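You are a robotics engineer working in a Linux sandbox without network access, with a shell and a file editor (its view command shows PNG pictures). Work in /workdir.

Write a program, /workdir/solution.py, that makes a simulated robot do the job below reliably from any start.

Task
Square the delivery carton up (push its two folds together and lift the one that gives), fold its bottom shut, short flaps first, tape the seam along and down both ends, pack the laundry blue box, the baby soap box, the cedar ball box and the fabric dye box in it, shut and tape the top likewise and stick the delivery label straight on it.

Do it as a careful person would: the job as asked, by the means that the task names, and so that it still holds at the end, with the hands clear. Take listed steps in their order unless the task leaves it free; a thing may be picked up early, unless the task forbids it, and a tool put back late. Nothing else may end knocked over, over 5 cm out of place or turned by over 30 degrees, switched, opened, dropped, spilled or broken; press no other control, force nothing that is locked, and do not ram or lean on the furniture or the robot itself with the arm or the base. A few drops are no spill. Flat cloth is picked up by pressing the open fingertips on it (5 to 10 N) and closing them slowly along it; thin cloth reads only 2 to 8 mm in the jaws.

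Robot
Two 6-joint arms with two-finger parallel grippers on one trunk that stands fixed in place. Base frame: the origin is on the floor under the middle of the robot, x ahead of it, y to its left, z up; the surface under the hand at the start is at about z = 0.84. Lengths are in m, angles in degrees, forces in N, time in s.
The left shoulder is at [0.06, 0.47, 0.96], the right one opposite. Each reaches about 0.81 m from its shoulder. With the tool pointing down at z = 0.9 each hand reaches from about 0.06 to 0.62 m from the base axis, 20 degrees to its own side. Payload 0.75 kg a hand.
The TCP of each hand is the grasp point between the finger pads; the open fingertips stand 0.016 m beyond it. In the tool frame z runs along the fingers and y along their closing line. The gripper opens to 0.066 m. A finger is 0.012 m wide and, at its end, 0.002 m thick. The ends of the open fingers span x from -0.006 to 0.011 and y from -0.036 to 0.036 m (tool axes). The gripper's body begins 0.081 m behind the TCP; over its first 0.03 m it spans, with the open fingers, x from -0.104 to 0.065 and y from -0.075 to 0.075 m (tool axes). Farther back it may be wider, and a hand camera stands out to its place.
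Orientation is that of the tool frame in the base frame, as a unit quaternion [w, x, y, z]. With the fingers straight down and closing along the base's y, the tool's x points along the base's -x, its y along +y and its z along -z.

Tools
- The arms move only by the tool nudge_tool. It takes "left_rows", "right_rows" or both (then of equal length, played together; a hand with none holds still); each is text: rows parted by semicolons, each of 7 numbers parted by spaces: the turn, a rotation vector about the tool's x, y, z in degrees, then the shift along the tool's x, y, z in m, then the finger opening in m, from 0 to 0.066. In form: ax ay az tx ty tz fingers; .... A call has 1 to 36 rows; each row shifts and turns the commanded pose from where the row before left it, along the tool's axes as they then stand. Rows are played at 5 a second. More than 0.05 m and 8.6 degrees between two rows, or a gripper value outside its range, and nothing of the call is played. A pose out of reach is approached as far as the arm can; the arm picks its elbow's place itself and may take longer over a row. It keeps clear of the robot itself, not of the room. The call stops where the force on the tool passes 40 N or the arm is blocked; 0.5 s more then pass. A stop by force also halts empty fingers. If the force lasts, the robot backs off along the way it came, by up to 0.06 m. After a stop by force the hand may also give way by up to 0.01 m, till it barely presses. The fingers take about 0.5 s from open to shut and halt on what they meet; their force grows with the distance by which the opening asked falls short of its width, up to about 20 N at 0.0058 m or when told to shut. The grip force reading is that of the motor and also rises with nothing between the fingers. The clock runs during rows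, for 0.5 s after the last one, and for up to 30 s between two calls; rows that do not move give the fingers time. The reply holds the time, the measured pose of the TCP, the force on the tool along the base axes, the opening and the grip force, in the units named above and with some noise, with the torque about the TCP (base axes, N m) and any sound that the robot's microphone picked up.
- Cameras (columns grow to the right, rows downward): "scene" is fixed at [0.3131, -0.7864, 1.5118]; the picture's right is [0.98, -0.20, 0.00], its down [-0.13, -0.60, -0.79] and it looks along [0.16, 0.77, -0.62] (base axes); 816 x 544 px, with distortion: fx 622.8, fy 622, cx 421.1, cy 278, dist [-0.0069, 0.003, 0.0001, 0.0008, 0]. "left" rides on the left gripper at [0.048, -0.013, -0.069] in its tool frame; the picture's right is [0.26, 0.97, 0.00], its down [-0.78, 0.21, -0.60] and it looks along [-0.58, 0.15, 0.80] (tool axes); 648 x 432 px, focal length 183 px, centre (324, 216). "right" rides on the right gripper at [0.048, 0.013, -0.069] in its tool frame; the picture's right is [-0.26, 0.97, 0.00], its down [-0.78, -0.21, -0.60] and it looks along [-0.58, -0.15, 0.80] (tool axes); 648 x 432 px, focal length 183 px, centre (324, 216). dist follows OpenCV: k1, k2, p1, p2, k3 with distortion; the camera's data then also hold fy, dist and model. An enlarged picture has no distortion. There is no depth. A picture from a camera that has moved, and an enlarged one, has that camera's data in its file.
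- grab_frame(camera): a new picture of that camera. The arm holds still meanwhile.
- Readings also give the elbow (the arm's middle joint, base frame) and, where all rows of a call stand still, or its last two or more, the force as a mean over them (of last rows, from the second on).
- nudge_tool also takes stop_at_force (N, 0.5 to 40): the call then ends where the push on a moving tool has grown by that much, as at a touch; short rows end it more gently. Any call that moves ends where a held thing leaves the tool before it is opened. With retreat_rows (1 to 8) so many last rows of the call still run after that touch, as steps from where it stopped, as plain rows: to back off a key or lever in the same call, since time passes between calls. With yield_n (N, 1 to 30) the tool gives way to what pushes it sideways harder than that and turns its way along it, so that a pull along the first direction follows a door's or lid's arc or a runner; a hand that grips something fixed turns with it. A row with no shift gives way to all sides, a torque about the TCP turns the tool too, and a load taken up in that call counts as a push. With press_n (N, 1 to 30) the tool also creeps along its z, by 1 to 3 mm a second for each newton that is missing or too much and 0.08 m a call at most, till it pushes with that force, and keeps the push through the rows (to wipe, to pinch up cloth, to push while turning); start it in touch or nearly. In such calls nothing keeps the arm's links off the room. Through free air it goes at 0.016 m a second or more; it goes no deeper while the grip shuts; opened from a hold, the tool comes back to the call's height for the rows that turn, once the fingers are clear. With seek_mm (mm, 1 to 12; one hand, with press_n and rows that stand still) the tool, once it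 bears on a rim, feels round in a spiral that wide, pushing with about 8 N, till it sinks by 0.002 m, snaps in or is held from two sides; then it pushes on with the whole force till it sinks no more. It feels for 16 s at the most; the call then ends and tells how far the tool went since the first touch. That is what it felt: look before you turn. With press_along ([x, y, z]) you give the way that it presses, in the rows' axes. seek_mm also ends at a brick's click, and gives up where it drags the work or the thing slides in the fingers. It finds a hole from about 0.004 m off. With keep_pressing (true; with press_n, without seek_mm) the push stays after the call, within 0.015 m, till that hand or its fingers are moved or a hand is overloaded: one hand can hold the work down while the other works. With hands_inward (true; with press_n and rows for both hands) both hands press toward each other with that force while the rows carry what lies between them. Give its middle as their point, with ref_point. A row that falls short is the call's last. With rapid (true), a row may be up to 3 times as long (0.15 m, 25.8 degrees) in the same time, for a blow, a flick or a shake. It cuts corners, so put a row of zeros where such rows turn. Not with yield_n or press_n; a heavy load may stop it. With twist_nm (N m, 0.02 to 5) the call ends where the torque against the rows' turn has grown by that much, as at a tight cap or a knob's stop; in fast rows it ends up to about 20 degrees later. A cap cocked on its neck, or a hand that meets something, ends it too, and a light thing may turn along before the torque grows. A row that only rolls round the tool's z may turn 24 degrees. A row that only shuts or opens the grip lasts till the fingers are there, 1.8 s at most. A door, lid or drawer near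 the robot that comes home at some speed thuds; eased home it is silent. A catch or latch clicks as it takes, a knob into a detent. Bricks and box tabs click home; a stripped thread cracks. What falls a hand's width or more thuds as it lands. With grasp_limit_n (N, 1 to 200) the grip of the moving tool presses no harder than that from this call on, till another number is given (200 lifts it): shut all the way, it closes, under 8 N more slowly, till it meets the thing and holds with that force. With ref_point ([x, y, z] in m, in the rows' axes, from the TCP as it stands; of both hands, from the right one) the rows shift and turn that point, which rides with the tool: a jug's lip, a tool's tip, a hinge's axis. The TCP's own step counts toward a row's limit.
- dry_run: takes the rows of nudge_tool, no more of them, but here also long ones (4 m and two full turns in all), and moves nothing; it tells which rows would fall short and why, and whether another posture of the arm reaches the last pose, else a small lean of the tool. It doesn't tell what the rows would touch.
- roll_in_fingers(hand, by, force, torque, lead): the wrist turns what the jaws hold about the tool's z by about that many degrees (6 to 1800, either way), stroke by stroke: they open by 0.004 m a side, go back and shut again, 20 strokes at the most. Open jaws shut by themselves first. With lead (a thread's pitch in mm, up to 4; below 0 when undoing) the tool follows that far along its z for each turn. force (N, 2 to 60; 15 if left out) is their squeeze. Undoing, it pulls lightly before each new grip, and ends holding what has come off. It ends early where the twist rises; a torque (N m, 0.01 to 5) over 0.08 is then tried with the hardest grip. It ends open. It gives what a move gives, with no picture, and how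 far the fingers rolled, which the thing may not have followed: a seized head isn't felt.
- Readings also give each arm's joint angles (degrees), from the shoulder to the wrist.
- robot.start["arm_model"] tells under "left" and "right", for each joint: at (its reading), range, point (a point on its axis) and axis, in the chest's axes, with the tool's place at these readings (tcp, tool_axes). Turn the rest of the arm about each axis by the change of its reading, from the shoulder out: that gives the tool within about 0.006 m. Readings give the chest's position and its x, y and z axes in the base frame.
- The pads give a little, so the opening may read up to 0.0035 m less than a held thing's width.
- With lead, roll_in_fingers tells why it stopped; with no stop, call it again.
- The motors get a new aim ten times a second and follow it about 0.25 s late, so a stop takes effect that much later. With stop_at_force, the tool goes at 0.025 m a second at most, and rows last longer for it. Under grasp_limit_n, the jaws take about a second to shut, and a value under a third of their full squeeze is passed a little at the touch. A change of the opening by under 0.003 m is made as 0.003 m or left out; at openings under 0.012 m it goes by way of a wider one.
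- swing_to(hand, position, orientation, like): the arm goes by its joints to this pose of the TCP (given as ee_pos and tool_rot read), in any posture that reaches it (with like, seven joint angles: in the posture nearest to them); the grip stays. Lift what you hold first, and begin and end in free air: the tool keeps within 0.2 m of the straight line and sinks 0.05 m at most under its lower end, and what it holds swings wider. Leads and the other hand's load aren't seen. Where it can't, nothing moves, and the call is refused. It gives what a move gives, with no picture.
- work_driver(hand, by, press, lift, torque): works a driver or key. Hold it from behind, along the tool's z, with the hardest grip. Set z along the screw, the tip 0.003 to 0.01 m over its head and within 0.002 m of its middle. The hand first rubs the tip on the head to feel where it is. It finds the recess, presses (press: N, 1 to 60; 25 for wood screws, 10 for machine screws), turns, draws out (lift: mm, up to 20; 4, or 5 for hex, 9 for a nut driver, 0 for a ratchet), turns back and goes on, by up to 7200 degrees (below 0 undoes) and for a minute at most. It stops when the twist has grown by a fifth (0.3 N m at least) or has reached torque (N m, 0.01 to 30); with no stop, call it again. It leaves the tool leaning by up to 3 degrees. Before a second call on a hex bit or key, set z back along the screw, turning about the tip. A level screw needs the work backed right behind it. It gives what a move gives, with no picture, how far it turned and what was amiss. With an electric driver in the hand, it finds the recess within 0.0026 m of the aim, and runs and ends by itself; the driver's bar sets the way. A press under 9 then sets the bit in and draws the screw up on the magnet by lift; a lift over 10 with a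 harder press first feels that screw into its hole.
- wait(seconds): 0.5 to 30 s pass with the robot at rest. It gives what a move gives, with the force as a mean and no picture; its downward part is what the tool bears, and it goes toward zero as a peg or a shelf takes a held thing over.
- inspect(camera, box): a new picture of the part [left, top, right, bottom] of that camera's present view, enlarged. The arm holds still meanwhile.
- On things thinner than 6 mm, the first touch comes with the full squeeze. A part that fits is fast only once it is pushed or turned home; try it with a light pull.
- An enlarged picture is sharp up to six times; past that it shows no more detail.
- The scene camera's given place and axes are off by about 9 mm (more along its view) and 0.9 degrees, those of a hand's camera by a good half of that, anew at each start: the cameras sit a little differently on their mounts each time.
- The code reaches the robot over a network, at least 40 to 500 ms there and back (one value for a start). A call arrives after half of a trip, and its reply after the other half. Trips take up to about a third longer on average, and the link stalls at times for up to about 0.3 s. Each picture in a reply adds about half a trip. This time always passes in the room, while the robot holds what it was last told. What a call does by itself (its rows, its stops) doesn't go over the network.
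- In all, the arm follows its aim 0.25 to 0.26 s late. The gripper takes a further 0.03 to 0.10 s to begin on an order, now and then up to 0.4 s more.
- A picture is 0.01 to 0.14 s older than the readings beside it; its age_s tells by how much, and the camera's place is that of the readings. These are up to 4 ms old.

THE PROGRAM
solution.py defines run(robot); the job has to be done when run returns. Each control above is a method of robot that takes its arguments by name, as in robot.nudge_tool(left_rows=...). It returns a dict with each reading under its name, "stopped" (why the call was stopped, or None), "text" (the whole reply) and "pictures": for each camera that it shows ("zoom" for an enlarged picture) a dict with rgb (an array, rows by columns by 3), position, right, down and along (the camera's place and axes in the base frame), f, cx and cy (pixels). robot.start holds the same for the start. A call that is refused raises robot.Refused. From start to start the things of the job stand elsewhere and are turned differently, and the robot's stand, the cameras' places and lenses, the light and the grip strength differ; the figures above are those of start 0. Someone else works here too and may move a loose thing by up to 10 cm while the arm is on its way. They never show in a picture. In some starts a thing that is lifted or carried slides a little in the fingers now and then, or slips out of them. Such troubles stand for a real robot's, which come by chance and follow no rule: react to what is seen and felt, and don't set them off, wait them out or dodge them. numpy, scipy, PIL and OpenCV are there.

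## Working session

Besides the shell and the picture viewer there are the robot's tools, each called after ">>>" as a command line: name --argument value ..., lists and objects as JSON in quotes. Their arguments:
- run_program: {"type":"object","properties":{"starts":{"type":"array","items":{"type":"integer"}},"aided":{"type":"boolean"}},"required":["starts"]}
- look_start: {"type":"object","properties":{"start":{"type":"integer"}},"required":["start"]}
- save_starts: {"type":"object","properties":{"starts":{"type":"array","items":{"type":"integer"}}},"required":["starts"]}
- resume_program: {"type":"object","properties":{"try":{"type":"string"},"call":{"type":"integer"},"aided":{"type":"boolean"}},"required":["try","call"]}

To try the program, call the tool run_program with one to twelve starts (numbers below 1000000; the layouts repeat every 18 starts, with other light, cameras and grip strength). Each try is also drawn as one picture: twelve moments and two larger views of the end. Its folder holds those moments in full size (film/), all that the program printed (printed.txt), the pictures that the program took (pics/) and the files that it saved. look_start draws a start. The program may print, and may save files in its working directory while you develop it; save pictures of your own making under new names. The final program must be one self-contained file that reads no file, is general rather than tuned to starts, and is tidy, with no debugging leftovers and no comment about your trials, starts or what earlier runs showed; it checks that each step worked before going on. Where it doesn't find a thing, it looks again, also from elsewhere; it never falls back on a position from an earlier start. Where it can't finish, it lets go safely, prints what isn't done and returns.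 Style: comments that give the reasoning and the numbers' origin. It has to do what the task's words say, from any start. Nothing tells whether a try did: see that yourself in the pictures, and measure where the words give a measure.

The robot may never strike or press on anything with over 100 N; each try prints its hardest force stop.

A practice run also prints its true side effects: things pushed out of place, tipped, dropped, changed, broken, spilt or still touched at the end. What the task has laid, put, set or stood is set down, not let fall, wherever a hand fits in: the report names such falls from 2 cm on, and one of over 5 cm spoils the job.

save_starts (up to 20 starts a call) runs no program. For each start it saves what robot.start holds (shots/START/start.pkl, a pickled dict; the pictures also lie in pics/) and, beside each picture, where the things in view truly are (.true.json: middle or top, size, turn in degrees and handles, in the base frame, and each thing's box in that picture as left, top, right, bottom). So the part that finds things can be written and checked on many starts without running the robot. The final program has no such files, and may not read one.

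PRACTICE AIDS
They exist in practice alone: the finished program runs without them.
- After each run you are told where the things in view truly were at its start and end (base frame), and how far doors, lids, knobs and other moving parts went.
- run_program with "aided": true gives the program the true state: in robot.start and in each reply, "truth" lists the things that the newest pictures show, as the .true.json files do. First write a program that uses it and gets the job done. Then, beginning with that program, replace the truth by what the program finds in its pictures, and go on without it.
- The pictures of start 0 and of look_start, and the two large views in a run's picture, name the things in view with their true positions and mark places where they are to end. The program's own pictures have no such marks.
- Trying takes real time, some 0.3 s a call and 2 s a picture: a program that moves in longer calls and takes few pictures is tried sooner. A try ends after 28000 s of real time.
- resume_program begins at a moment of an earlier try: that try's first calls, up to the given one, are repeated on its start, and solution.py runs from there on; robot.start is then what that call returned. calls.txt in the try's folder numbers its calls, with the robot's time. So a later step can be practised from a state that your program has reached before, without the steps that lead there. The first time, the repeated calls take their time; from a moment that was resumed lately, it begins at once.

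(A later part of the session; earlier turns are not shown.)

>>> run_program --starts '[5013,5014,5015,5016,5017,5018,5019,5020,5021,5022,5023,5024]' --aided false

```text
start 5013: the program ran to its end; ended at 1318 s after 768 calls; force stops 0; side effects: none; picture: runs/172_start5013/film.png
truly, at the start (base frame, m): delivery carton middle [0.445, -0.115, 0.842], turned -90.0 degrees; laundry blue box middle [0.434, 0.192, 0.869], turned -91.0 degrees; delivery carton inside top [0.4, -0.115, 0.918], turned -90.0 degrees; baby soap box middle [0.431, 0.082, 0.868], turned -91.0 degrees; cedar ball box middle [0.349, 0.195, 0.87], turned -91.0 degrees; fabric dye box middle [0.347, 0.085, 0.867], turned -91.0 degrees; delivery label middle [0.558, 0.134, 0.926], turned -91.0 degrees; delivery carton front bottom flap middle [0.356, -0.115, 0.842], turned to 0.0 degrees (shut 90.0, open 0.0); delivery carton left bottom flap middle [0.36, -0.08, 0.848], turned to 0.0 degrees (shut 90.0, open 0.0); delivery carton back bottom flap middle [0.356, -0.265, 0.851], turned to 0.0 degrees (shut 90.0, open 0.0); delivery carton left wall middle [0.445, -0.08, 0.848], turned to 2.0 degrees (shut 90.0, open 0.0); delivery carton back wall middle [0.445, -0.265, 0.851], turned to 178.0 degrees (shut 90.0, open 0.0); delivery carton left top flap middle [0.53, -0.08, 0.848], turned to 0.0 degrees (shut 90.0, open 0.0); delivery carton front top flap middle [0.534, -0.115, 0.842], turned to 0.0 degrees (shut 90.0, open 0.0); delivery carton back top flap middle [0.534, -0.265, 0.851], turned to 0.0 degrees (shut 90.0, open 0.0); red tape gun middle [0.459, -0.483, 0.88], turned 1.0 degrees
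truly, at the end (base frame, m): delivery carton middle [0.275, -0.177, 0.892], turned 133.0 degrees; delivery label middle [0.307, -0.152, 0.945], turned -138.0 degrees; red tape gun middle [0.459, -0.481, 0.88], turned 2.0 degrees; tape gun board middle [0.46, -0.485, 0.845], turned -89.0 degrees; delivery carton front top flap middle [0.304, -0.151, 0.943], turned to 90.0 degrees (shut 90.0, open 0.0)
truly, parts that move: delivery carton front bottom flap turns from 90 (shut) to 0 (open) degrees: 0 at the start, -0.1 to 90.3 on the way, 90 at the end; delivery carton left bottom flap turns from 90 (shut) to 0 (open) degrees: 0 at the start, -1.1 to 150 on the way, 89.7 at the end; delivery carton back bottom flap turns from 90 (shut) to 0 (open) degrees: 0 at the start, -0.1 to 90.3 on the way, 90 at the end; delivery carton left wall turns from 90 (shut) to 0 (open) degrees: 2 at the start, 2 to 132.8 on the way, 87.4 at the end; delivery carton back wall turns from 90 (shut) to 0 (open) degrees: 178 at the start, 47.2 to 178 on the way, 92.6 at the end; delivery carton left top flap turns from 90 (shut) to 0 (open) degrees: 0 at the start, 0 to 109.1 on the way, 89.7 at the end; delivery carton front top flap turns from 90 (shut) to 0 (open) degrees: 0 at the start, -60.1 to 90.3 on the way, 90 at the end; delivery carton back top flap turns from 90 (shut) to 0 (open) degrees: 0 at the start, -69.9 to 90.4 on the way, 90 at the end

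start 5014: the program ran to its end; ended at 1272 s after 772 calls; force stops 0; side effects: none; picture: runs/172_start5014/film.png
truly, at the start (base frame, m): laundry blue box middle [0.485, 0.25, 0.869], turned -90.0 degrees; delivery carton inside top [0.45, -0.065, 0.918], turned -90.0 degrees; baby soap box middle [0.485, 0.14, 0.868], turned -90.0 degrees; cedar ball box middle [0.4, 0.25, 0.87], turned -90.0 degrees; fabric dye box middle [0.4, 0.14, 0.867], turned -90.0 degrees; delivery label middle [0.61, 0.195, 0.926], turned -90.0 degrees; delivery carton left bottom flap middle [0.41, -0.03, 0.848], turned to 0.0 degrees (shut 90.0, open 0.0); delivery carton front bottom flap middle [0.406, -0.065, 0.842], turned to 0.0 degrees (shut 90.0, open 0.0); delivery carton back bottom flap middle [0.406, -0.215, 0.851], turned to 0.0 degrees (shut 90.0, open 0.0); delivery carton left wall middle [0.495, -0.03, 0.848], turned to 2.0 degrees (shut 90.0, open 0.0); delivery carton right bottom flap middle [0.41, -0.25, 0.844], turned to -0.0 degrees (shut 90.0, open 0.0); goods board middle [0.53, 0.195, 0.845], turned -90.0 degrees; delivery carton back wall middle [0.495, -0.215, 0.851], turned to 178.0 degrees (shut 90.0, open 0.0); delivery carton right wall middle [0.495, -0.25, 0.844], turned to 2.0 degrees (shut 90.0, open 0.0); delivery carton left top flap middle [0.58, -0.03, 0.848], turned to 0.0 degrees (shut 90.0, open 0.0); label feeder middle [0.636, 0.195, 0.888], turned -90.0 degrees
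truly, at the end (base frame, m): delivery carton middle [0.33, -0.195, 0.892], turned 131.0 degrees; delivery label middle [0.363, -0.17, 0.945], turned -138.0 degrees; tape gun board middle [0.516, -0.441, 0.845], turned -95.0 degrees; red tape gun middle [0.513, -0.438, 0.88], turned -4.0 degrees; delivery carton left wall middle [0.459, -0.226, 0.892], turned to 87.4 degrees (shut 90.0, open 0.0); delivery carton left top flap middle [0.433, -0.199, 0.939], turned to 89.8 degrees (shut 90.0, open 0.0); delivery carton front top flap middle [0.358, -0.17, 0.943], turned to 90.1 degrees (shut 90.0, open 0.0)
truly, parts that move: delivery carton left bottom flap turns from 90 (shut) to 0 (open) degrees: 0 at the start, 0 to 151.7 on the way, 89.7 at the end; delivery carton front bottom flap turns from 90 (shut) to 0 (open) degrees: 0 at the start, -0.1 to 90.3 on the way, 90 at the end; delivery carton back bottom flap turns from 90 (shut) to 0 (open) degrees: 0 at the start, 0 to 90.4 on the way, 90 at the end; delivery carton left wall turns from 90 (shut) to 0 (open) degrees: 2 at the start, 2 to 132.5 on the way, 87.4 at the end; delivery carton right bottom flap turns from 90 (shut) to 0 (open) degrees: -0 at the start, -0 to 147.1 on the way, 89.7 at the end; delivery carton back wall turns from 90 (shut) to 0 (open) degrees: 178 at the start, 47.5 to 178 on the way, 92.6 at the end; delivery carton right wall turns from 90 (shut) to 0 (open) degrees: 2 at the start, 2 to 132.5 on the way, 87.4 at the end; delivery carton left top flap turns from 90 (shut) to 0 (open) degrees: 0 at the start, 0 to 111.1 on the way, 89.8 at the end

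start 5015: the program ran to its end; ended at 1216 s after 757 calls; force stops 0; side effects: none; picture: runs/172_start5015/film.png
truly, at the start (base frame, m): laundry blue box middle [0.431, 0.24, 0.869], turned -92.0 degrees; delivery carton inside top [0.399, -0.066, 0.918], turned -90.0 degrees; baby soap box middle [0.428, 0.13, 0.868], turned -92.0 degrees; cedar ball box middle [0.346, 0.242, 0.87], turned -92.0 degrees; fabric dye box middle [0.343, 0.132, 0.867], turned -92.0 degrees; delivery label middle [0.554, 0.181, 0.926], turned -92.0 degrees; delivery carton front bottom flap middle [0.355, -0.066, 0.842], turned to 0.0 degrees (shut 90.0, open 0.0); delivery carton left bottom flap middle [0.359, -0.031, 0.848], turned to 0.0 degrees (shut 90.0, open 0.0); delivery carton back bottom flap middle [0.354, -0.216, 0.851], turned to 0.0 degrees (shut 90.0, open 0.0); goods board middle [0.474, 0.184, 0.845], turned -92.0 degrees; delivery carton left wall middle [0.444, -0.031, 0.848], turned to 2.0 degrees (shut 90.0, open 0.0); delivery carton right bottom flap middle [0.357, -0.251, 0.844], turned to -0.0 degrees (shut 90.0, open 0.0); delivery carton back wall middle [0.443, -0.216, 0.851], turned to 178.0 degrees (shut 90.0, open 0.0); label feeder middle [0.58, 0.181, 0.888], turned -92.0 degrees; delivery carton right wall middle [0.442, -0.252, 0.844], turned to 2.0 degrees (shut 90.0, open 0.0); delivery carton left top flap middle [0.529, -0.032, 0.848], turned to 0.0 degrees (shut 90.0, open 0.0)
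truly, at the end (base frame, m): delivery carton middle [0.281, -0.174, 0.892], turned 135.0 degrees; delivery label middle [0.315, -0.144, 0.945], turned -132.0 degrees; red tape gun middle [0.472, -0.435, 0.88], turned -1.0 degrees; tape gun board middle [0.475, -0.439, 0.845], turned -92.0 degrees; delivery carton left wall middle [0.412, -0.198, 0.892], turned to 87.5 degrees (shut 90.0, open 0.0); delivery carton left top flap middle [0.384, -0.172, 0.939], turned to 89.9 degrees (shut 90.0, open 0.0); delivery carton front top flap middle [0.308, -0.148, 0.943], turned to 90.2 degrees (shut 90.0, open 0.0); goods board middle [0.474, 0.184, 0.845], turned -92.0 degrees
truly, parts that move: delivery carton front bottom flap turns from 90 (shut) to 0 (open) degrees: 0 at the start, -0.1 to 90.4 on the way, 90 at the end; delivery carton left bottom flap turns from 90 (shut) to 0 (open) degrees: 0 at the start, 0 to 154.6 on the way, 89.7 at the end; delivery carton back bottom flap turns from 90 (shut) to 0 (open) degrees: 0 at the start, 0 to 90.4 on the way, 90 at the end; delivery carton left wall turns from 90 (shut) to 0 (open) degrees: 2 at the start, 2 to 132.7 on the way, 87.5 at the end; delivery carton right bottom flap turns from 90 (shut) to 0 (open) degrees: -0 at the start, -0 to 154.2 on the way, 89.7 at the end; delivery carton back wall turns from 90 (shut) to 0 (open) degrees: 178 at the start, 47.3 to 178 on the way, 92.5 at the end; delivery carton right wall turns from 90 (shut) to 0 (open) degrees: 2 at the start, 2 to 132.7 on the way, 87.5 at the end; delivery carton left top flap turns from 90 (shut) to 0 (open) degrees: 0 at the start, 0 to 111.5 on the way, 89.9 at the end
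pack the baby soap box: what the left hand held has slipped out

start 5016: the program ran to its end; ended at 1373 s after 1007 calls; force stops 0; side effects: none; picture: runs/172_start5016/film.png
truly, at the start (base frame, m): laundry blue box middle [0.435, 0.2, 0.869], turned -90.0 degrees; delivery carton inside top [0.4, -0.115, 0.918], turned -90.0 degrees; baby soap box middle [0.435, 0.09, 0.868], turned -90.0 degrees; cedar ball box middle [0.35, 0.2, 0.87], turned -90.0 degrees; fabric dye box middle [0.35, 0.09, 0.867], turned -90.0 degrees; delivery label middle [0.56, 0.145, 0.926], turned -90.0 degrees; delivery carton front bottom flap middle [0.356, -0.115, 0.842], turned to 0.0 degrees (shut 90.0, open 0.0); delivery carton left bottom flap middle [0.36, -0.08, 0.848], turned to 0.0 degrees (shut 90.0, open 0.0); delivery carton back bottom flap middle [0.356, -0.265, 0.851], turned to 0.0 degrees (shut 90.0, open 0.0); delivery carton right bottom flap middle [0.36, -0.3, 0.844], turned to -0.0 degrees (shut 90.0, open 0.0); delivery carton left wall middle [0.445, -0.08, 0.848], turned to 2.0 degrees (shut 90.0, open 0.0); delivery carton back wall middle [0.445, -0.265, 0.851], turned to 178.0 degrees (shut 90.0, open 0.0); delivery carton right wall middle [0.445, -0.3, 0.844], turned to 2.0 degrees (shut 90.0, open 0.0); delivery carton front top flap middle [0.534, -0.115, 0.842], turned to 0.0 degrees (shut 90.0, open 0.0); delivery carton left top flap middle [0.53, -0.08, 0.848], turned to 0.0 degrees (shut 90.0, open 0.0); delivery carton back top flap middle [0.534, -0.265, 0.851], turned to 0.0 degrees (shut 90.0, open 0.0)
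truly, at the end (base frame, m): delivery carton middle [0.282, -0.177, 0.892], turned 134.0 degrees; delivery label middle [0.314, -0.152, 0.945], turned -136.0 degrees; tape gun board middle [0.469, -0.479, 0.845], turned -94.0 degrees; red tape gun middle [0.471, -0.475, 0.88], turned -3.0 degrees; delivery carton left wall middle [0.413, -0.202, 0.892], turned to 87.4 degrees (shut 90.0, open 0.0); delivery carton left top flap middle [0.385, -0.176, 0.939], turned to 89.8 degrees (shut 90.0, open 0.0); delivery carton front top flap middle [0.309, -0.151, 0.943], turned to 90.1 degrees (shut 90.0, open 0.0)
truly, parts that move: delivery carton front bottom flap turns from 90 (shut) to 0 (open) degrees: 0 at the start, -0.1 to 90.4 on the way, 90 at the end; delivery carton left bottom flap turns from 90 (shut) to 0 (open) degrees: 0 at the start, 0 to 152.7 on the way, 89.7 at the end; delivery carton back bottom flap turns from 90 (shut) to 0 (open) degrees: 0 at the start, 0 to 90.4 on the way, 90 at the end; delivery carton right bottom flap turns from 90 (shut) to 0 (open) degrees: -0 at the start, -0 to 151.1 on the way, 89.7 at the end; delivery carton left wall turns from 90 (shut) to 0 (open) degrees: 2 at the start, 2 to 132.6 on the way, 87.4 at the end; delivery carton back wall turns from 90 (shut) to 0 (open) degrees: 178 at the start, 47.4 to 178 on the way, 92.6 at the end; delivery carton right wall turns from 90 (shut) to 0 (open) degrees: 2 at the start, 2 to 132.6 on the way, 87.4 at the end; delivery carton front top flap turns from 90 (shut) to 0 (open) degrees: 0 at the start, -59.5 to 90.3 on the way, 90.1 at the end
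tape the bottom: the roller is caught
tape the bottom: the gun has slid in the jaws
pack the baby soap box: what the left hand held has slipped out

start 5017: the program ran to its end; ended at 1128 s after 804 calls; force stops 0; side effects: none; picture: runs/172_start5017/film.png
truly, at the start (base frame, m): delivery carton middle [0.445, -0.115, 0.842], turned -90.0 degrees; laundry blue box middle [0.435, 0.2, 0.869], turned -90.0 degrees; delivery carton inside top [0.4, -0.115, 0.918], turned -90.0 degrees; baby soap box middle [0.435, 0.09, 0.868], turned -90.0 degrees; cedar ball box middle [0.35, 0.2, 0.87], turned -90.0 degrees; fabric dye box middle [0.35, 0.09, 0.867], turned -90.0 degrees; delivery label middle [0.56, 0.145, 0.926], turned -90.0 degrees; goods board middle [0.48, 0.145, 0.845], turned -90.0 degrees; delivery carton left bottom flap middle [0.36, -0.08, 0.848], turned to 0.0 degrees (shut 90.0, open 0.0); delivery carton front bottom flap middle [0.356, -0.115, 0.842], turned to 0.0 degrees (shut 90.0, open 0.0); delivery carton back bottom flap middle [0.356, -0.265, 0.851], turned to 0.0 degrees (shut 90.0, open 0.0); delivery carton left wall middle [0.445, -0.08, 0.848], turned to 2.0 degrees (shut 90.0, open 0.0); label feeder middle [0.586, 0.145, 0.888], turned -90.0 degrees; delivery carton right bottom flap middle [0.36, -0.3, 0.844], turned to -0.0 degrees (shut 90.0, open 0.0); delivery carton back wall middle [0.445, -0.265, 0.851], turned to 178.0 degrees (shut 90.0, open 0.0); delivery carton left top flap middle [0.53, -0.08, 0.848], turned to 0.0 degrees (shut 90.0, open 0.0)
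truly, at the end (base frame, m): delivery carton middle [0.285, -0.159, 0.892], turned 135.0 degrees; delivery label middle [0.315, -0.128, 0.945], turned -134.0 degrees; red tape gun middle [0.473, -0.473, 0.88], turned 1.0 degrees; tape gun board middle [0.476, -0.474, 0.845], turned -90.0 degrees; delivery carton left wall middle [0.417, -0.182, 0.892], turned to 87.5 degrees (shut 90.0, open 0.0); delivery carton left top flap middle [0.388, -0.156, 0.939], turned to 89.8 degrees (shut 90.0, open 0.0); delivery carton front top flap middle [0.312, -0.132, 0.943], turned to 90.1 degrees (shut 90.0, open 0.0)
truly, parts that move: delivery carton left bottom flap turns from 90 (shut) to 0 (open) degrees: 0 at the start, 0 to 153.3 on the way, 89.7 at the end; delivery carton front bottom flap turns from 90 (shut) to 0 (open) degrees: 0 at the start, -0.1 to 90.4 on the way, 90.1 at the end; delivery carton back bottom flap turns from 90 (shut) to 0 (open) degrees: 0 at the start, 0 to 90.3 on the way, 90 at the end; delivery carton left wall turns from 90 (shut) to 0 (open) degrees: 2 at the start, 2 to 132.7 on the way, 87.5 at the end; delivery carton right bottom flap turns from 90 (shut) to 0 (open) degrees: -0 at the start, -0 to 155.7 on the way, 89.7 at the end; delivery carton back wall turns from 90 (shut) to 0 (open) degrees: 178 at the start, 47.3 to 178 on the way, 92.5 at the end; delivery carton left top flap turns from 90 (shut) to 0 (open) degrees: 0 at the start, 0 to 111.1 on the way, 89.8 at the end; delivery carton right wall turns from 90 (shut) to 0 (open) degrees: 2 at the start, 2 to 132.7 on the way, 87.5 at the end
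fold the long bottom flaps: a short flap jams the long ones

start 5018: the program ran to its end; ended at 1076 s after 753 calls; force stops 0; side effects: none; picture: runs/172_start5018/film.png
truly, at the start (base frame, m): laundry blue box middle [0.485, 0.143, 0.869], turned -91.0 degrees; delivery carton inside top [0.45, -0.165, 0.918], turned -90.0 degrees; baby soap box middle [0.483, 0.033, 0.868], turned -91.0 degrees; cedar ball box middle [0.4, 0.145, 0.87], turned -91.0 degrees; fabric dye box middle [0.398, 0.035, 0.867], turned -91.0 degrees; delivery label middle [0.609, 0.086, 0.926], turned -91.0 degrees; delivery carton back bottom flap middle [0.406, -0.315, 0.851], turned to 0.0 degrees (shut 90.0, open 0.0); delivery carton right bottom flap middle [0.41, -0.35, 0.844], turned to -0.0 degrees (shut 90.0, open 0.0); delivery carton front bottom flap middle [0.406, -0.165, 0.842], turned to 0.0 degrees (shut 90.0, open 0.0); delivery carton back wall middle [0.495, -0.315, 0.851], turned to 178.0 degrees (shut 90.0, open 0.0); delivery carton left bottom flap middle [0.41, -0.13, 0.848], turned to 0.0 degrees (shut 90.0, open 0.0); delivery carton right wall middle [0.495, -0.35, 0.844], turned to 2.0 degrees (shut 90.0, open 0.0); delivery carton left wall middle [0.495, -0.13, 0.848], turned to 2.0 degrees (shut 90.0, open 0.0); delivery carton back top flap middle [0.584, -0.315, 0.851], turned to 0.0 degrees (shut 90.0, open 0.0); delivery carton right top flap middle [0.58, -0.35, 0.844], turned to -0.0 degrees (shut 90.0, open 0.0); delivery carton front top flap middle [0.584, -0.165, 0.842], turned to 0.0 degrees (shut 90.0, open 0.0)
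truly, at the end (base frame, m): delivery carton middle [0.332, -0.224, 0.892], turned 133.0 degrees; delivery label middle [0.363, -0.198, 0.945], turned -137.0 degrees; tape gun board middle [0.52, -0.519, 0.845], turned -90.0 degrees; red tape gun middle [0.518, -0.515, 0.88], turned 1.0 degrees; delivery carton left top flap middle [0.435, -0.225, 0.939], turned to 89.8 degrees (shut 90.0, open 0.0); delivery carton left wall middle [0.462, -0.251, 0.892], turned to 87.4 degrees (shut 90.0, open 0.0); delivery carton front top flap middle [0.36, -0.198, 0.943], turned to 90.1 degrees (shut 90.0, open 0.0); delivery carton back top flap middle [0.412, -0.141, 0.943], turned to 90.1 degrees (shut 90.0, open 0.0); delivery carton right top flap middle [0.337, -0.115, 0.939], turned to 89.8 degrees (shut 90.0, open 0.0)
truly, parts that move: delivery carton back bottom flap turns from 90 (shut) to 0 (open) degrees: 0 at the start, 0 to 90.4 on the way, 90 at the end; delivery carton right bottom flap turns from 90 (shut) to 0 (open) degrees: -0 at the start, -0 to 153.5 on the way, 89.7 at the end; delivery carton front bottom flap turns from 90 (shut) to 0 (open) degrees: 0 at the start, -0.1 to 90.3 on the way, 90 at the end; delivery carton back wall turns from 90 (shut) to 0 (open) degrees: 178 at the start, 47.3 to 178 on the way, 92.6 at the end; delivery carton left bottom flap turns from 90 (shut) to 0 (open) degrees: 0 at the start, 0 to 147.8 on the way, 89.7 at the end; delivery carton right wall turns from 90 (shut) to 0 (open) degrees: 2 at the start, 2 to 132.7 on the way, 87.4 at the end; delivery carton left wall turns from 90 (shut) to 0 (open) degrees: 2 at the start, 2 to 132.7 on the way, 87.4 at the end; delivery carton back top flap turns from 90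 (shut) to 0 (open) degrees: 0 at the start, -67.1 to 90.5 on the way, 90.1 at the end

start 5019: the program ran to its end; ended at 1081 s after 720 calls; force stops 0; side effects: none; picture: runs/172_start5019/film.png
truly, at the start (base frame, m): delivery carton middle [0.445, -0.065, 0.842], turned -90.0 degrees; laundry blue box middle [0.437, 0.248, 0.869], turned -90.0 degrees; delivery carton inside top [0.4, -0.065, 0.918], turned -90.0 degrees; baby soap box middle [0.437, 0.138, 0.868], turned -90.0 degrees; cedar ball box middle [0.352, 0.248, 0.87], turned -90.0 degrees; fabric dye box middle [0.352, 0.138, 0.867], turned -90.0 degrees; delivery label middle [0.562, 0.194, 0.926], turned -90.0 degrees; delivery carton left bottom flap middle [0.36, -0.03, 0.848], turned to 0.0 degrees (shut 90.0, open 0.0); delivery carton front bottom flap middle [0.356, -0.065, 0.842], turned to 0.0 degrees (shut 90.0, open 0.0); delivery carton back bottom flap middle [0.356, -0.215, 0.851], turned to 0.0 degrees (shut 90.0, open 0.0); delivery carton left wall middle [0.445, -0.03, 0.848], turned to 2.0 degrees (shut 90.0, open 0.0); delivery carton right bottom flap middle [0.36, -0.25, 0.844], turned to -0.0 degrees (shut 90.0, open 0.0); delivery carton back wall middle [0.445, -0.215, 0.851], turned to 178.0 degrees (shut 90.0, open 0.0); goods board middle [0.482, 0.193, 0.845], turned -90.0 degrees; delivery carton right wall middle [0.445, -0.25, 0.844], turned to 2.0 degrees (shut 90.0, open 0.0); delivery carton left top flap middle [0.53, -0.03, 0.848], turned to 0.0 degrees (shut 90.0, open 0.0)
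truly, at the end (base frame, m): delivery carton middle [0.276, -0.178, 0.892], turned 134.0 degrees; delivery label middle [0.307, -0.146, 0.945], turned -134.0 degrees; red tape gun middle [0.468, -0.425, 0.88], turned -4.0 degrees; tape gun board middle [0.47, -0.43, 0.845], turned -95.0 degrees; delivery carton left wall middle [0.407, -0.203, 0.892], turned to 87.4 degrees (shut 90.0, open 0.0); delivery carton left top flap middle [0.379, -0.176, 0.939], turned to 89.8 degrees (shut 90.0, open 0.0); delivery carton front top flap middle [0.303, -0.152, 0.943], turned to 90.1 degrees (shut 90.0, open 0.0); goods board middle [0.482, 0.193, 0.845], turned -90.0 degrees
truly, parts that move: delivery carton left bottom flap turns from 90 (shut) to 0 (open) degrees: 0 at the start, 0 to 155.3 on the way, 89.7 at the end; delivery carton front bottom flap turns from 90 (shut) to 0 (open) degrees: 0 at the start, -0.1 to 90.4 on the way, 90 at the end; delivery carton back bottom flap turns from 90 (shut) to 0 (open) degrees: 0 at the start, 0 to 90.4 on the way, 90 at the end; delivery carton left wall turns from 90 (shut) to 0 (open) degrees: 2 at the start, 2 to 132.7 on the way, 87.4 at the end; delivery carton right bottom flap turns from 90 (shut) to 0 (open) degrees: -0 at the start, -0 to 155.9 on the way, 89.7 at the end; delivery carton back wall turns from 90 (shut) to 0 (open) degrees: 178 at the start, 47.3 to 178 on the way, 92.6 at the end; delivery carton right wall turns from 90 (shut) to 0 (open) degrees: 2 at the start, 2 to 132.7 on the way, 87.4 at the end; delivery carton left top flap turns from 90 (shut) to 0 (open) degrees: 0 at the start, 0 to 109.9 on the way, 89.8 at the end

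start 5020: the program ran to its end; ended at 1160 s after 766 calls; force stops 0; side effects: none; picture: runs/172_start5020/film.png
truly, at the start (base frame, m): laundry blue box middle [0.432, 0.196, 0.869], turned -92.0 degrees; delivery carton inside top [0.4, -0.115, 0.918], turned -90.0 degrees; baby soap box middle [0.427, 0.086, 0.868], turned -92.0 degrees; cedar ball box middle [0.347, 0.199, 0.87], turned -92.0 degrees; fabric dye box middle [0.342, 0.089, 0.867], turned -92.0 degrees; delivery label middle [0.554, 0.136, 0.926], turned -92.0 degrees; goods board middle [0.474, 0.139, 0.845], turned -92.0 degrees; delivery carton left bottom flap middle [0.36, -0.08, 0.848], turned to 0.0 degrees (shut 90.0, open 0.0); delivery carton front bottom flap middle [0.356, -0.115, 0.842], turned to 0.0 degrees (shut 90.0, open 0.0); delivery carton back bottom flap middle [0.356, -0.265, 0.851], turned to 0.0 degrees (shut 90.0, open 0.0); delivery carton left wall middle [0.445, -0.08, 0.848], turned to 2.0 degrees (shut 90.0, open 0.0); label feeder middle [0.58, 0.135, 0.888], turned -92.0 degrees; delivery carton right bottom flap middle [0.36, -0.3, 0.844], turned to -0.0 degrees (shut 90.0, open 0.0); delivery carton back wall middle [0.445, -0.265, 0.851], turned to 178.0 degrees (shut 90.0, open 0.0); delivery carton right wall middle [0.445, -0.3, 0.844], turned to 2.0 degrees (shut 90.0, open 0.0); delivery carton left top flap middle [0.53, -0.08, 0.848], turned to 0.0 degrees (shut 90.0, open 0.0)
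truly, at the end (base frame, m): delivery carton middle [0.282, -0.176, 0.892], turned 134.0 degrees; delivery label middle [0.312, -0.147, 0.945], turned -136.0 degrees; red tape gun middle [0.463, -0.469, 0.88], turned 0.0 degrees; tape gun board middle [0.463, -0.471, 0.845], turned -90.0 degrees; delivery carton left wall middle [0.412, -0.2, 0.892], turned to 87.4 degrees (shut 90.0, open 0.0); delivery carton left top flap middle [0.385, -0.174, 0.939], turned to 89.8 degrees (shut 90.0, open 0.0); delivery carton front top flap middle [0.309, -0.149, 0.943], turned to 90.2 degrees (shut 90.0, open 0.0)
truly, parts that move: delivery carton left bottom flap turns from 90 (shut) to 0 (open) degrees: 0 at the start, 0 to 153.3 on the way, 89.7 at the end; delivery carton front bottom flap turns from 90 (shut) to 0 (open) degrees: 0 at the start, -0.1 to 90.4 on the way, 90 at the end; delivery carton back bottom flap turns from 90 (shut) to 0 (open) degrees: 0 at the start, 0 to 90.4 on the way, 90 at the end; delivery carton left wall turns from 90 (shut) to 0 (open) degrees: 2 at the start, 2 to 132.7 on the way, 87.4 at the end; delivery carton right bottom flap turns from 90 (shut) to 0 (open) degrees: -0 at the start, -0 to 152.3 on the way, 89.7 at the end; delivery carton back wall turns from 90 (shut) to 0 (open) degrees: 178 at the start, 47.3 to 178 on the way, 92.6 at the end; delivery carton right wall turns from 90 (shut) to 0 (open) degrees: 2 at the start, 2 to 88.9 on the way, 87.4 at the end; delivery carton left top flap turns from 90 (shut) to 0 (open) degrees: 0 at the start, 0 to 110.4 on the way, 89.8 at the end
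pack the cedar ball box: what the left hand held has slipped out

start 5021: the program ran to its end; ended at 1108 s after 753 calls; force stops 0; side effects: none; picture: runs/172_start5021/film.png
truly, at the start (base frame, m): laundry blue box middle [0.435, 0.2, 0.869], turned -90.0 degrees; delivery carton inside top [0.4, -0.115, 0.918], turned -90.0 degrees; baby soap box middle [0.435, 0.09, 0.868], turned -90.0 degrees; cedar ball box middle [0.35, 0.2, 0.87], turned -90.0 degrees; fabric dye box middle [0.35, 0.09, 0.867], turned -90.0 degrees; delivery label middle [0.56, 0.145, 0.926], turned -90.0 degrees; delivery carton left bottom flap middle [0.36, -0.08, 0.848], turned to 0.0 degrees (shut 90.0, open 0.0); delivery carton front bottom flap middle [0.356, -0.115, 0.842], turned to 0.0 degrees (shut 90.0, open 0.0); delivery carton left wall middle [0.445, -0.08, 0.848], turned to 2.0 degrees (shut 90.0, open 0.0); delivery carton back bottom flap middle [0.356, -0.265, 0.851], turned to 0.0 degrees (shut 90.0, open 0.0); delivery carton right bottom flap middle [0.36, -0.3, 0.844], turned to -0.0 degrees (shut 90.0, open 0.0); delivery carton back wall middle [0.445, -0.265, 0.851], turned to 178.0 degrees (shut 90.0, open 0.0); delivery carton left top flap middle [0.53, -0.08, 0.848], turned to 0.0 degrees (shut 90.0, open 0.0); delivery carton right wall middle [0.445, -0.3, 0.844], turned to 2.0 degrees (shut 90.0, open 0.0); delivery carton front top flap middle [0.534, -0.115, 0.842], turned to 0.0 degrees (shut 90.0, open 0.0); goods board middle [0.48, 0.145, 0.845], turned -90.0 degrees
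truly, at the end (base frame, m): delivery carton middle [0.279, -0.167, 0.892], turned 133.0 degrees; delivery label middle [0.311, -0.14, 0.945], turned -137.0 degrees; red tape gun middle [0.473, -0.491, 0.88], turned -1.0 degrees; tape gun board middle [0.476, -0.492, 0.845], turned -92.0 degrees; delivery carton left wall middle [0.409, -0.194, 0.892], turned to 87.4 degrees (shut 90.0, open 0.0); delivery carton left top flap middle [0.382, -0.167, 0.939], turned to 89.8 degrees (shut 90.0, open 0.0); delivery carton front top flap middle [0.307, -0.141, 0.943], turned to 90.2 degrees (shut 90.0, open 0.0)
truly, parts that move: delivery carton left bottom flap turns from 90 (shut) to 0 (open) degrees: 0 at the start, 0 to 156.1 on the way, 89.7 at the end; delivery carton front bottom flap turns from 90 (shut) to 0 (open) degrees: 0 at the start, -0.1 to 90.3 on the way, 90 at the end; delivery carton left wall turns from 90 (shut) to 0 (open) degrees: 2 at the start, 2 to 131.9 on the way, 87.4 at the end; delivery carton back bottom flap turns from 90 (shut) to 0 (open) degrees: 0 at the start, -0.2 to 90.4 on the way, 90 at the end; delivery carton right bottom flap turns from 90 (shut) to 0 (open) degrees: -0 at the start, -0 to 152.4 on the way, 89.7 at the end; delivery carton back wall turns from 90 (shut) to 0 (open) degrees: 178 at the start, 48.1 to 178 on the way, 92.6 at the end; delivery carton left top flap turns from 90 (shut) to 0 (open) degrees: 0 at the start, 0 to 108.8 on the way, 89.8 at the end; delivery carton right wall turns from 90 (shut) to 0 (open) degrees: 2 at the start, 2 to 131.9 on the way, 87.4 at the end

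start 5022: the program ran to its end; ended at 1196 s after 757 calls; force stops 0; side effects: none; picture: runs/172_start5022/film.png
truly, at the start (base frame, m): laundry blue box middle [0.439, 0.193, 0.869], turned -89.0 degrees; delivery carton inside top [0.4, -0.115, 0.918], turned -90.0 degrees; baby soap box middle [0.442, 0.083, 0.868], turned -89.0 degrees; cedar ball box middle [0.354, 0.191, 0.87], turned -89.0 degrees; fabric dye box middle [0.357, 0.081, 0.867], turned -89.0 degrees; delivery label middle [0.566, 0.141, 0.926], turned -89.0 degrees; delivery carton front bottom flap middle [0.356, -0.115, 0.842], turned to 0.0 degrees (shut 90.0, open 0.0); delivery carton left bottom flap middle [0.36, -0.08, 0.848], turned to 0.0 degrees (shut 90.0, open 0.0); delivery carton back bottom flap middle [0.356, -0.265, 0.851], turned to 0.0 degrees (shut 90.0, open 0.0); delivery carton right bottom flap middle [0.36, -0.3, 0.844], turned to -0.0 degrees (shut 90.0, open 0.0); delivery carton left wall middle [0.445, -0.08, 0.848], turned to 2.0 degrees (shut 90.0, open 0.0); delivery carton back wall middle [0.445, -0.265, 0.851], turned to 178.0 degrees (shut 90.0, open 0.0); delivery carton right wall middle [0.445, -0.3, 0.844], turned to 2.0 degrees (shut 90.0, open 0.0); delivery carton left top flap middle [0.53, -0.08, 0.848], turned to 0.0 degrees (shut 90.0, open 0.0); delivery carton front top flap middle [0.534, -0.115, 0.842], turned to 0.0 degrees (shut 90.0, open 0.0); delivery carton back top flap middle [0.534, -0.265, 0.851], turned to 0.0 degrees (shut 90.0, open 0.0)
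truly, at the end (base frame, m): delivery carton middle [0.279, -0.172, 0.892], turned 134.0 degrees; delivery label middle [0.311, -0.145, 0.945], turned -135.0 degrees; red tape gun middle [0.461, -0.469, 0.88], turned 5.0 degrees; tape gun board middle [0.463, -0.473, 0.845], turned -86.0 degrees; delivery carton left wall middle [0.41, -0.197, 0.892], turned to 87.6 degrees (shut 90.0, open 0.0); delivery carton left top flap middle [0.383, -0.171, 0.939], turned to 89.8 degrees (shut 90.0, open 0.0); delivery carton front top flap middle [0.307, -0.145, 0.943], turned to 90.1 degrees (shut 90.0, open 0.0)
truly, parts that move: delivery carton front bottom flap turns from 90 (shut) to 0 (open) degrees: 0 at the start, -0.1 to 90.4 on the way, 90 at the end; delivery carton left bottom flap turns from 90 (shut) to 0 (open) degrees: 0 at the start, 0 to 153.5 on the way, 89.7 at the end; delivery carton back bottom flap turns from 90 (shut) to 0 (open) degrees: 0 at the start, 0 to 90.4 on the way, 90 at the end; delivery carton right bottom flap turns from 90 (shut) to 0 (open) degrees: -0 at the start, -0 to 151.2 on the way, 89.7 at the end; delivery carton left wall turns from 90 (shut) to 0 (open) degrees: 2 at the start, 2 to 132.7 on the way, 87.6 at the end; delivery carton back wall turns from 90 (shut) to 0 (open) degrees: 178 at the start, 47.3 to 178 on the way, 92.4 at the end; delivery carton right wall turns from 90 (shut) to 0 (open) degrees: 2 at the start, 2 to 132.7 on the way, 87.6 at the end; delivery carton left top flap turns from 90 (shut) to 0 (open) degrees: 0 at the start, 0 to 109.3 on the way, 89.8 at the end

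start 5023: the program ran to its end; ended at 1078 s after 724 calls; force stops 0; side effects: none; picture: runs/172_start5023/film.png
truly, at the start (base frame, m): delivery carton middle [0.445, -0.115, 0.842], turned -90.0 degrees; laundry blue box middle [0.427, 0.199, 0.869], turned -90.0 degrees; delivery carton inside top [0.4, -0.115, 0.918], turned -90.0 degrees; baby soap box middle [0.426, 0.089, 0.868], turned -90.0 degrees; cedar ball box middle [0.342, 0.2, 0.87], turned -90.0 degrees; fabric dye box middle [0.341, 0.09, 0.867], turned -90.0 degrees; delivery label middle [0.552, 0.143, 0.926], turned -90.0 degrees; delivery carton left bottom flap middle [0.36, -0.08, 0.848], turned to 0.0 degrees (shut 90.0, open 0.0); delivery carton front bottom flap middle [0.356, -0.115, 0.842], turned to 0.0 degrees (shut 90.0, open 0.0); delivery carton left wall middle [0.445, -0.08, 0.848], turned to 2.0 degrees (shut 90.0, open 0.0); delivery carton back bottom flap middle [0.356, -0.265, 0.851], turned to 0.0 degrees (shut 90.0, open 0.0); delivery carton back wall middle [0.445, -0.265, 0.851], turned to 178.0 degrees (shut 90.0, open 0.0); goods board middle [0.472, 0.144, 0.845], turned -90.0 degrees; delivery carton left top flap middle [0.53, -0.08, 0.848], turned to 0.0 degrees (shut 90.0, open 0.0); delivery carton front top flap middle [0.534, -0.115, 0.842], turned to 0.0 degrees (shut 90.0, open 0.0); delivery carton back top flap middle [0.534, -0.265, 0.851], turned to 0.0 degrees (shut 90.0, open 0.0)
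truly, at the end (base frame, m): delivery carton middle [0.281, -0.171, 0.892], turned 134.0 degrees; delivery label middle [0.314, -0.142, 0.945], turned -135.0 degrees; red tape gun middle [0.462, -0.469, 0.88], turned -4.0 degrees; tape gun board middle [0.463, -0.47, 0.845], turned -95.0 degrees; delivery carton left wall middle [0.413, -0.195, 0.892], turned to 88.3 degrees (shut 90.0, open 0.0); delivery carton left top flap middle [0.386, -0.169, 0.939], turned to 89.8 degrees (shut 90.0, open 0.0); delivery carton front top flap middle [0.309, -0.144, 0.943], turned to 90.1 degrees (shut 90.0, open 0.0)
truly, parts that move: delivery carton left bottom flap turns from 90 (shut) to 0 (open) degrees: 0 at the start, 0 to 151.3 on the way, 89.7 at the end; delivery carton front bottom flap turns from 90 (shut) to 0 (open) degrees: 0 at the start, -0.1 to 90.4 on the way, 90 at the end; delivery carton left wall turns from 90 (shut) to 0 (open) degrees: 2 at the start, 2 to 132.8 on the way, 88.3 at the end; delivery carton back bottom flap turns from 90 (shut) to 0 (open) degrees: 0 at the start, 0 to 90.4 on the way, 90.1 at the end; delivery carton back wall turns from 90 (shut) to 0 (open) degrees: 178 at the start, 47.2 to 178 on the way, 91.7 at the end; delivery carton left top flap turns from 90 (shut) to 0 (open) degrees: 0 at the start, 0 to 110.3 on the way, 89.8 at the end; delivery carton front top flap turns from 90 (shut) to 0 (open) degrees: 0 at the start, -61.8 to 90.3 on the way, 90.1 at the end; delivery carton back top flap turns from 90 (shut) to 0 (open) degrees: 0 at the start, -69.6 to 90.5 on the way, 90.1 at the end

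start 5024: the program ran to its end; ended at 1403 s after 733 calls; force stops 0; side effects: none; picture: runs/172_start5024/film.png
truly, at the start (base frame, m): delivery carton middle [0.495, -0.065, 0.842], turned -90.0 degrees; laundry blue box middle [0.489, 0.25, 0.869], turned -90.0 degrees; delivery carton inside top [0.45, -0.065, 0.918], turned -90.0 degrees; baby soap box middle [0.489, 0.14, 0.868], turned -90.0 degrees; cedar ball box middle [0.404, 0.25, 0.87], turned -90.0 degrees; fabric dye box middle [0.404, 0.14, 0.867], turned -90.0 degrees; delivery label middle [0.614, 0.195, 0.926], turned -90.0 degrees; delivery carton front bottom flap middle [0.406, -0.065, 0.842], turned to 0.0 degrees (shut 90.0, open 0.0); delivery carton left bottom flap middle [0.41, -0.03, 0.848], turned to 0.0 degrees (shut 90.0, open 0.0); delivery carton back bottom flap middle [0.406, -0.215, 0.851], turned to 0.0 degrees (shut 90.0, open 0.0); delivery carton left wall middle [0.495, -0.03, 0.848], turned to 2.0 degrees (shut 90.0, open 0.0); delivery carton back wall middle [0.495, -0.215, 0.851], turned to 178.0 degrees (shut 90.0, open 0.0); delivery carton left top flap middle [0.58, -0.03, 0.848], turned to 0.0 degrees (shut 90.0, open 0.0); delivery carton front top flap middle [0.584, -0.065, 0.842], turned to 0.0 degrees (shut 90.0, open 0.0); goods board middle [0.534, 0.195, 0.845], turned -90.0 degrees; delivery carton back top flap middle [0.584, -0.215, 0.851], turned to 0.0 degrees (shut 90.0, open 0.0)
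truly, at the end (base frame, m): delivery carton middle [0.329, -0.182, 0.892], turned 133.0 degrees; delivery label middle [0.361, -0.154, 0.945], turned -136.0 degrees; tape gun board middle [0.524, -0.419, 0.845], turned -92.0 degrees; red tape gun middle [0.523, -0.415, 0.88], turned -2.0 degrees; delivery carton left wall middle [0.46, -0.209, 0.892], turned to 87.9 degrees (shut 90.0, open 0.0); delivery carton front top flap middle [0.357, -0.156, 0.943], turned to 90.1 degrees (shut 90.0, open 0.0)
truly, parts that move: delivery carton front bottom flap turns from 90 (shut) to 0 (open) degrees: 0 at the start, -0.1 to 90.4 on the way, 90 at the end; delivery carton left bottom flap turns from 90 (shut) to 0 (open) degrees: 0 at the start, 0 to 149.9 on the way, 89.7 at the end; delivery carton back bottom flap turns from 90 (shut) to 0 (open) degrees: 0 at the start, 0 to 90.3 on the way, 90 at the end; delivery carton left wall turns from 90 (shut) to 0 (open) degrees: 2 at the start, 2 to 132.9 on the way, 87.9 at the end; delivery carton back wall turns from 90 (shut) to 0 (open) degrees: 178 at the start, 47.1 to 178 on the way, 92.1 at the end; delivery carton left top flap turns from 90 (shut) to 0 (open) degrees: 0 at the start, 0 to 110.2 on the way, 89.8 at the end; delivery carton front top flap turns from 90 (shut) to 0 (open) degrees: 0 at the start, -60.7 to 90.3 on the way, 90.1 at the end; delivery carton back top flap turns from 90 (shut) to 0 (open) degrees: 0 at the start, -67.4 to 90.6 on the way, 90 at the end
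```

```bash
cd /workdir/dev; cat chk.py; python3 chk.py 172_start501[3-8]; cp /tmp/m.png /tmp/m1.png; python3 chk.py 172_start5019 172_start502[0-4]; cp /tmp/m.png /tmp/m2.png; for d in ../runs/172_*; do echo "$d: $(cat $d/printed.txt | tr '\n' '|')"; done
```

```text
"""python3 dev/chk.py RUN...: per unaided try one row: bottom tape (left cam, right cam), packed, top tape (left, right), label -> /tmp/m.png"""
import sys,glob,json,cv2,numpy as np,re,math
W,H=260,190
def crop(f,zoom=1.0,at=None):
    im=cv2.imread(f); j=json.load(open(f[:-3]+'json'))
    # centre on the card-coloured blob nearest to the middle of the free part
    hsv=cv2.cvtColor(cv2.GaussianBlur(im,(0,0),2),cv2.COLOR_BGR2HSV)
    cx,cy=at or (324+(-35 if 'left' in f else 35),120)
    w,h=int(W*zoom),int(H*zoom); x=int(np.clip(cx-w/2,0,im.shape[1]-w)); y=int(np.clip(cy-h/2,0,im.shape[0]-h))
    o=cv2.resize(im[y:y+h,x:x+w],(W,H),interpolation=cv2.INTER_CUBIC); o=(255*(o/255.)**.8).astype(np.uint8)
    cv2.putText(o,f.split('/')[-1][:-4],(3,H-5),0,.4,(0,255,0),1); return o
rows=[]
for d in sorted(sum([glob.glob(f'/workdir/runs/{a}*') for a in sys.argv[1:]],[])):
    calls=[l.split() for l in open(d+'/calls.txt')]; grabs=[int(c[0]) for c in calls if c[3]=='grab_frame']; waits=[int(c[0]) for c in calls if c[3]=='wait']
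    pics=[f for f in sorted(glob.glob(d+'/pics/*.png'),key=lambda f:int(f.split('/')[-1].split('_')[0])) if not f.split('/')[-1].startswith('000')]
    cam=[f.split('_')[-1][:-4] for f in pics]; J=[json.load(open(f[:-3]+'json')) for f in pics]
    def hd(j): a=j['along']; return math.degrees(math.atan2(a[1],a[0])),math.degrees(math.asin(-a[2]))
    T=[k for k in range(6,len(pics)) if cam[k-6:k+1]==['left','right','scene']*2+['right'] and grabs[k-1]-grabs[k-4]==3 and J[k]['position'][1]<-.25 and J[k]['position'][0]>.3]
    bot=[k for k in T if J[k]['position'][2]>0 and grabs[k]<waits[-3]]; top=[k for k in T if grabs[k]>waits[-1]]
    row=[]
    z=np.zeros((H,W,3),np.uint8)
    row+=[crop(pics[bot[-1]-3],.7),crop(pics[bot[-1]],.8)] if bot else [z,z]
    k=max(k for k in range(len(pics)) if grabs[k]<waits[-2] and cam[k]=='right' and cam[k+1]=='left' and cam[k-1]!='left') if len(waits)>3 else None
    ks=[k for k in range(len(pics)-1) if grabs[k]<waits[-2] and cam[k]=='right' and cam[k-1]=='left' and cam[k-2]=='right' and cam[k+1]!='scene']
    row+=[crop(pics[ks[-1]],1.5,(350,140))] if ks else [z]
    row+=[crop(pics[top[-1]-3],.7),crop(pics[top[-1]],.8)] if top else [z,z]
    row+=[crop(pics[-1],.7)]
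    cv2.putText(row[0],d.split('start')[-1],(3,14),0,.5,(0,255,255),1); rows.append(np.hstack(row))
    print(d[14:],len(bot),len(top),open(d+'/printed.txt').read().strip().replace('\n',' | '))
cv2.imwrite('/tmp/m.png',np.vstack(rows))
172_start5013 1 1 
172_start5014 1 1 
172_start5015 1 1 pack the baby soap box: what the left hand held has slipped out
172_start5016 1 1 tape the bottom: the roller is caught | tape the bottom: the gun has slid in the jaws | pack the baby soap box: what the left hand held has slipped out
172_start5017 1 1 fold the long bottom flaps: a short flap jams the long ones
172_start5018 1 1 
172_start5019 1 1 
172_start5020 1 1 pack the cedar ball box: what the left hand held has slipped out
172_start5021 1 1 
172_start5022 1 1 
172_start5023 1 1 
172_start5024 1 1 
../runs/172_start5013: 
../runs/172_start5014: 
../runs/172_start5015: pack the baby soap box: what the left hand held has slipped out|
../runs/172_start5016: tape the bottom: the roller is caught|tape the bottom: the gun has slid in the jaws|pack the baby soap box: what the left hand held has slipped out|
../runs/172_start5017: fold the long bottom flaps: a short flap jams the long ones|
../runs/172_start5018: 
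../runs/172_start5019: 
../runs/172_start5020: pack the cedar ball box: what the left hand held has slipped out|
../runs/172_start5021: 
../runs/172_start5022: 
../runs/172_start5023: 
../runs/172_start5024: 
```

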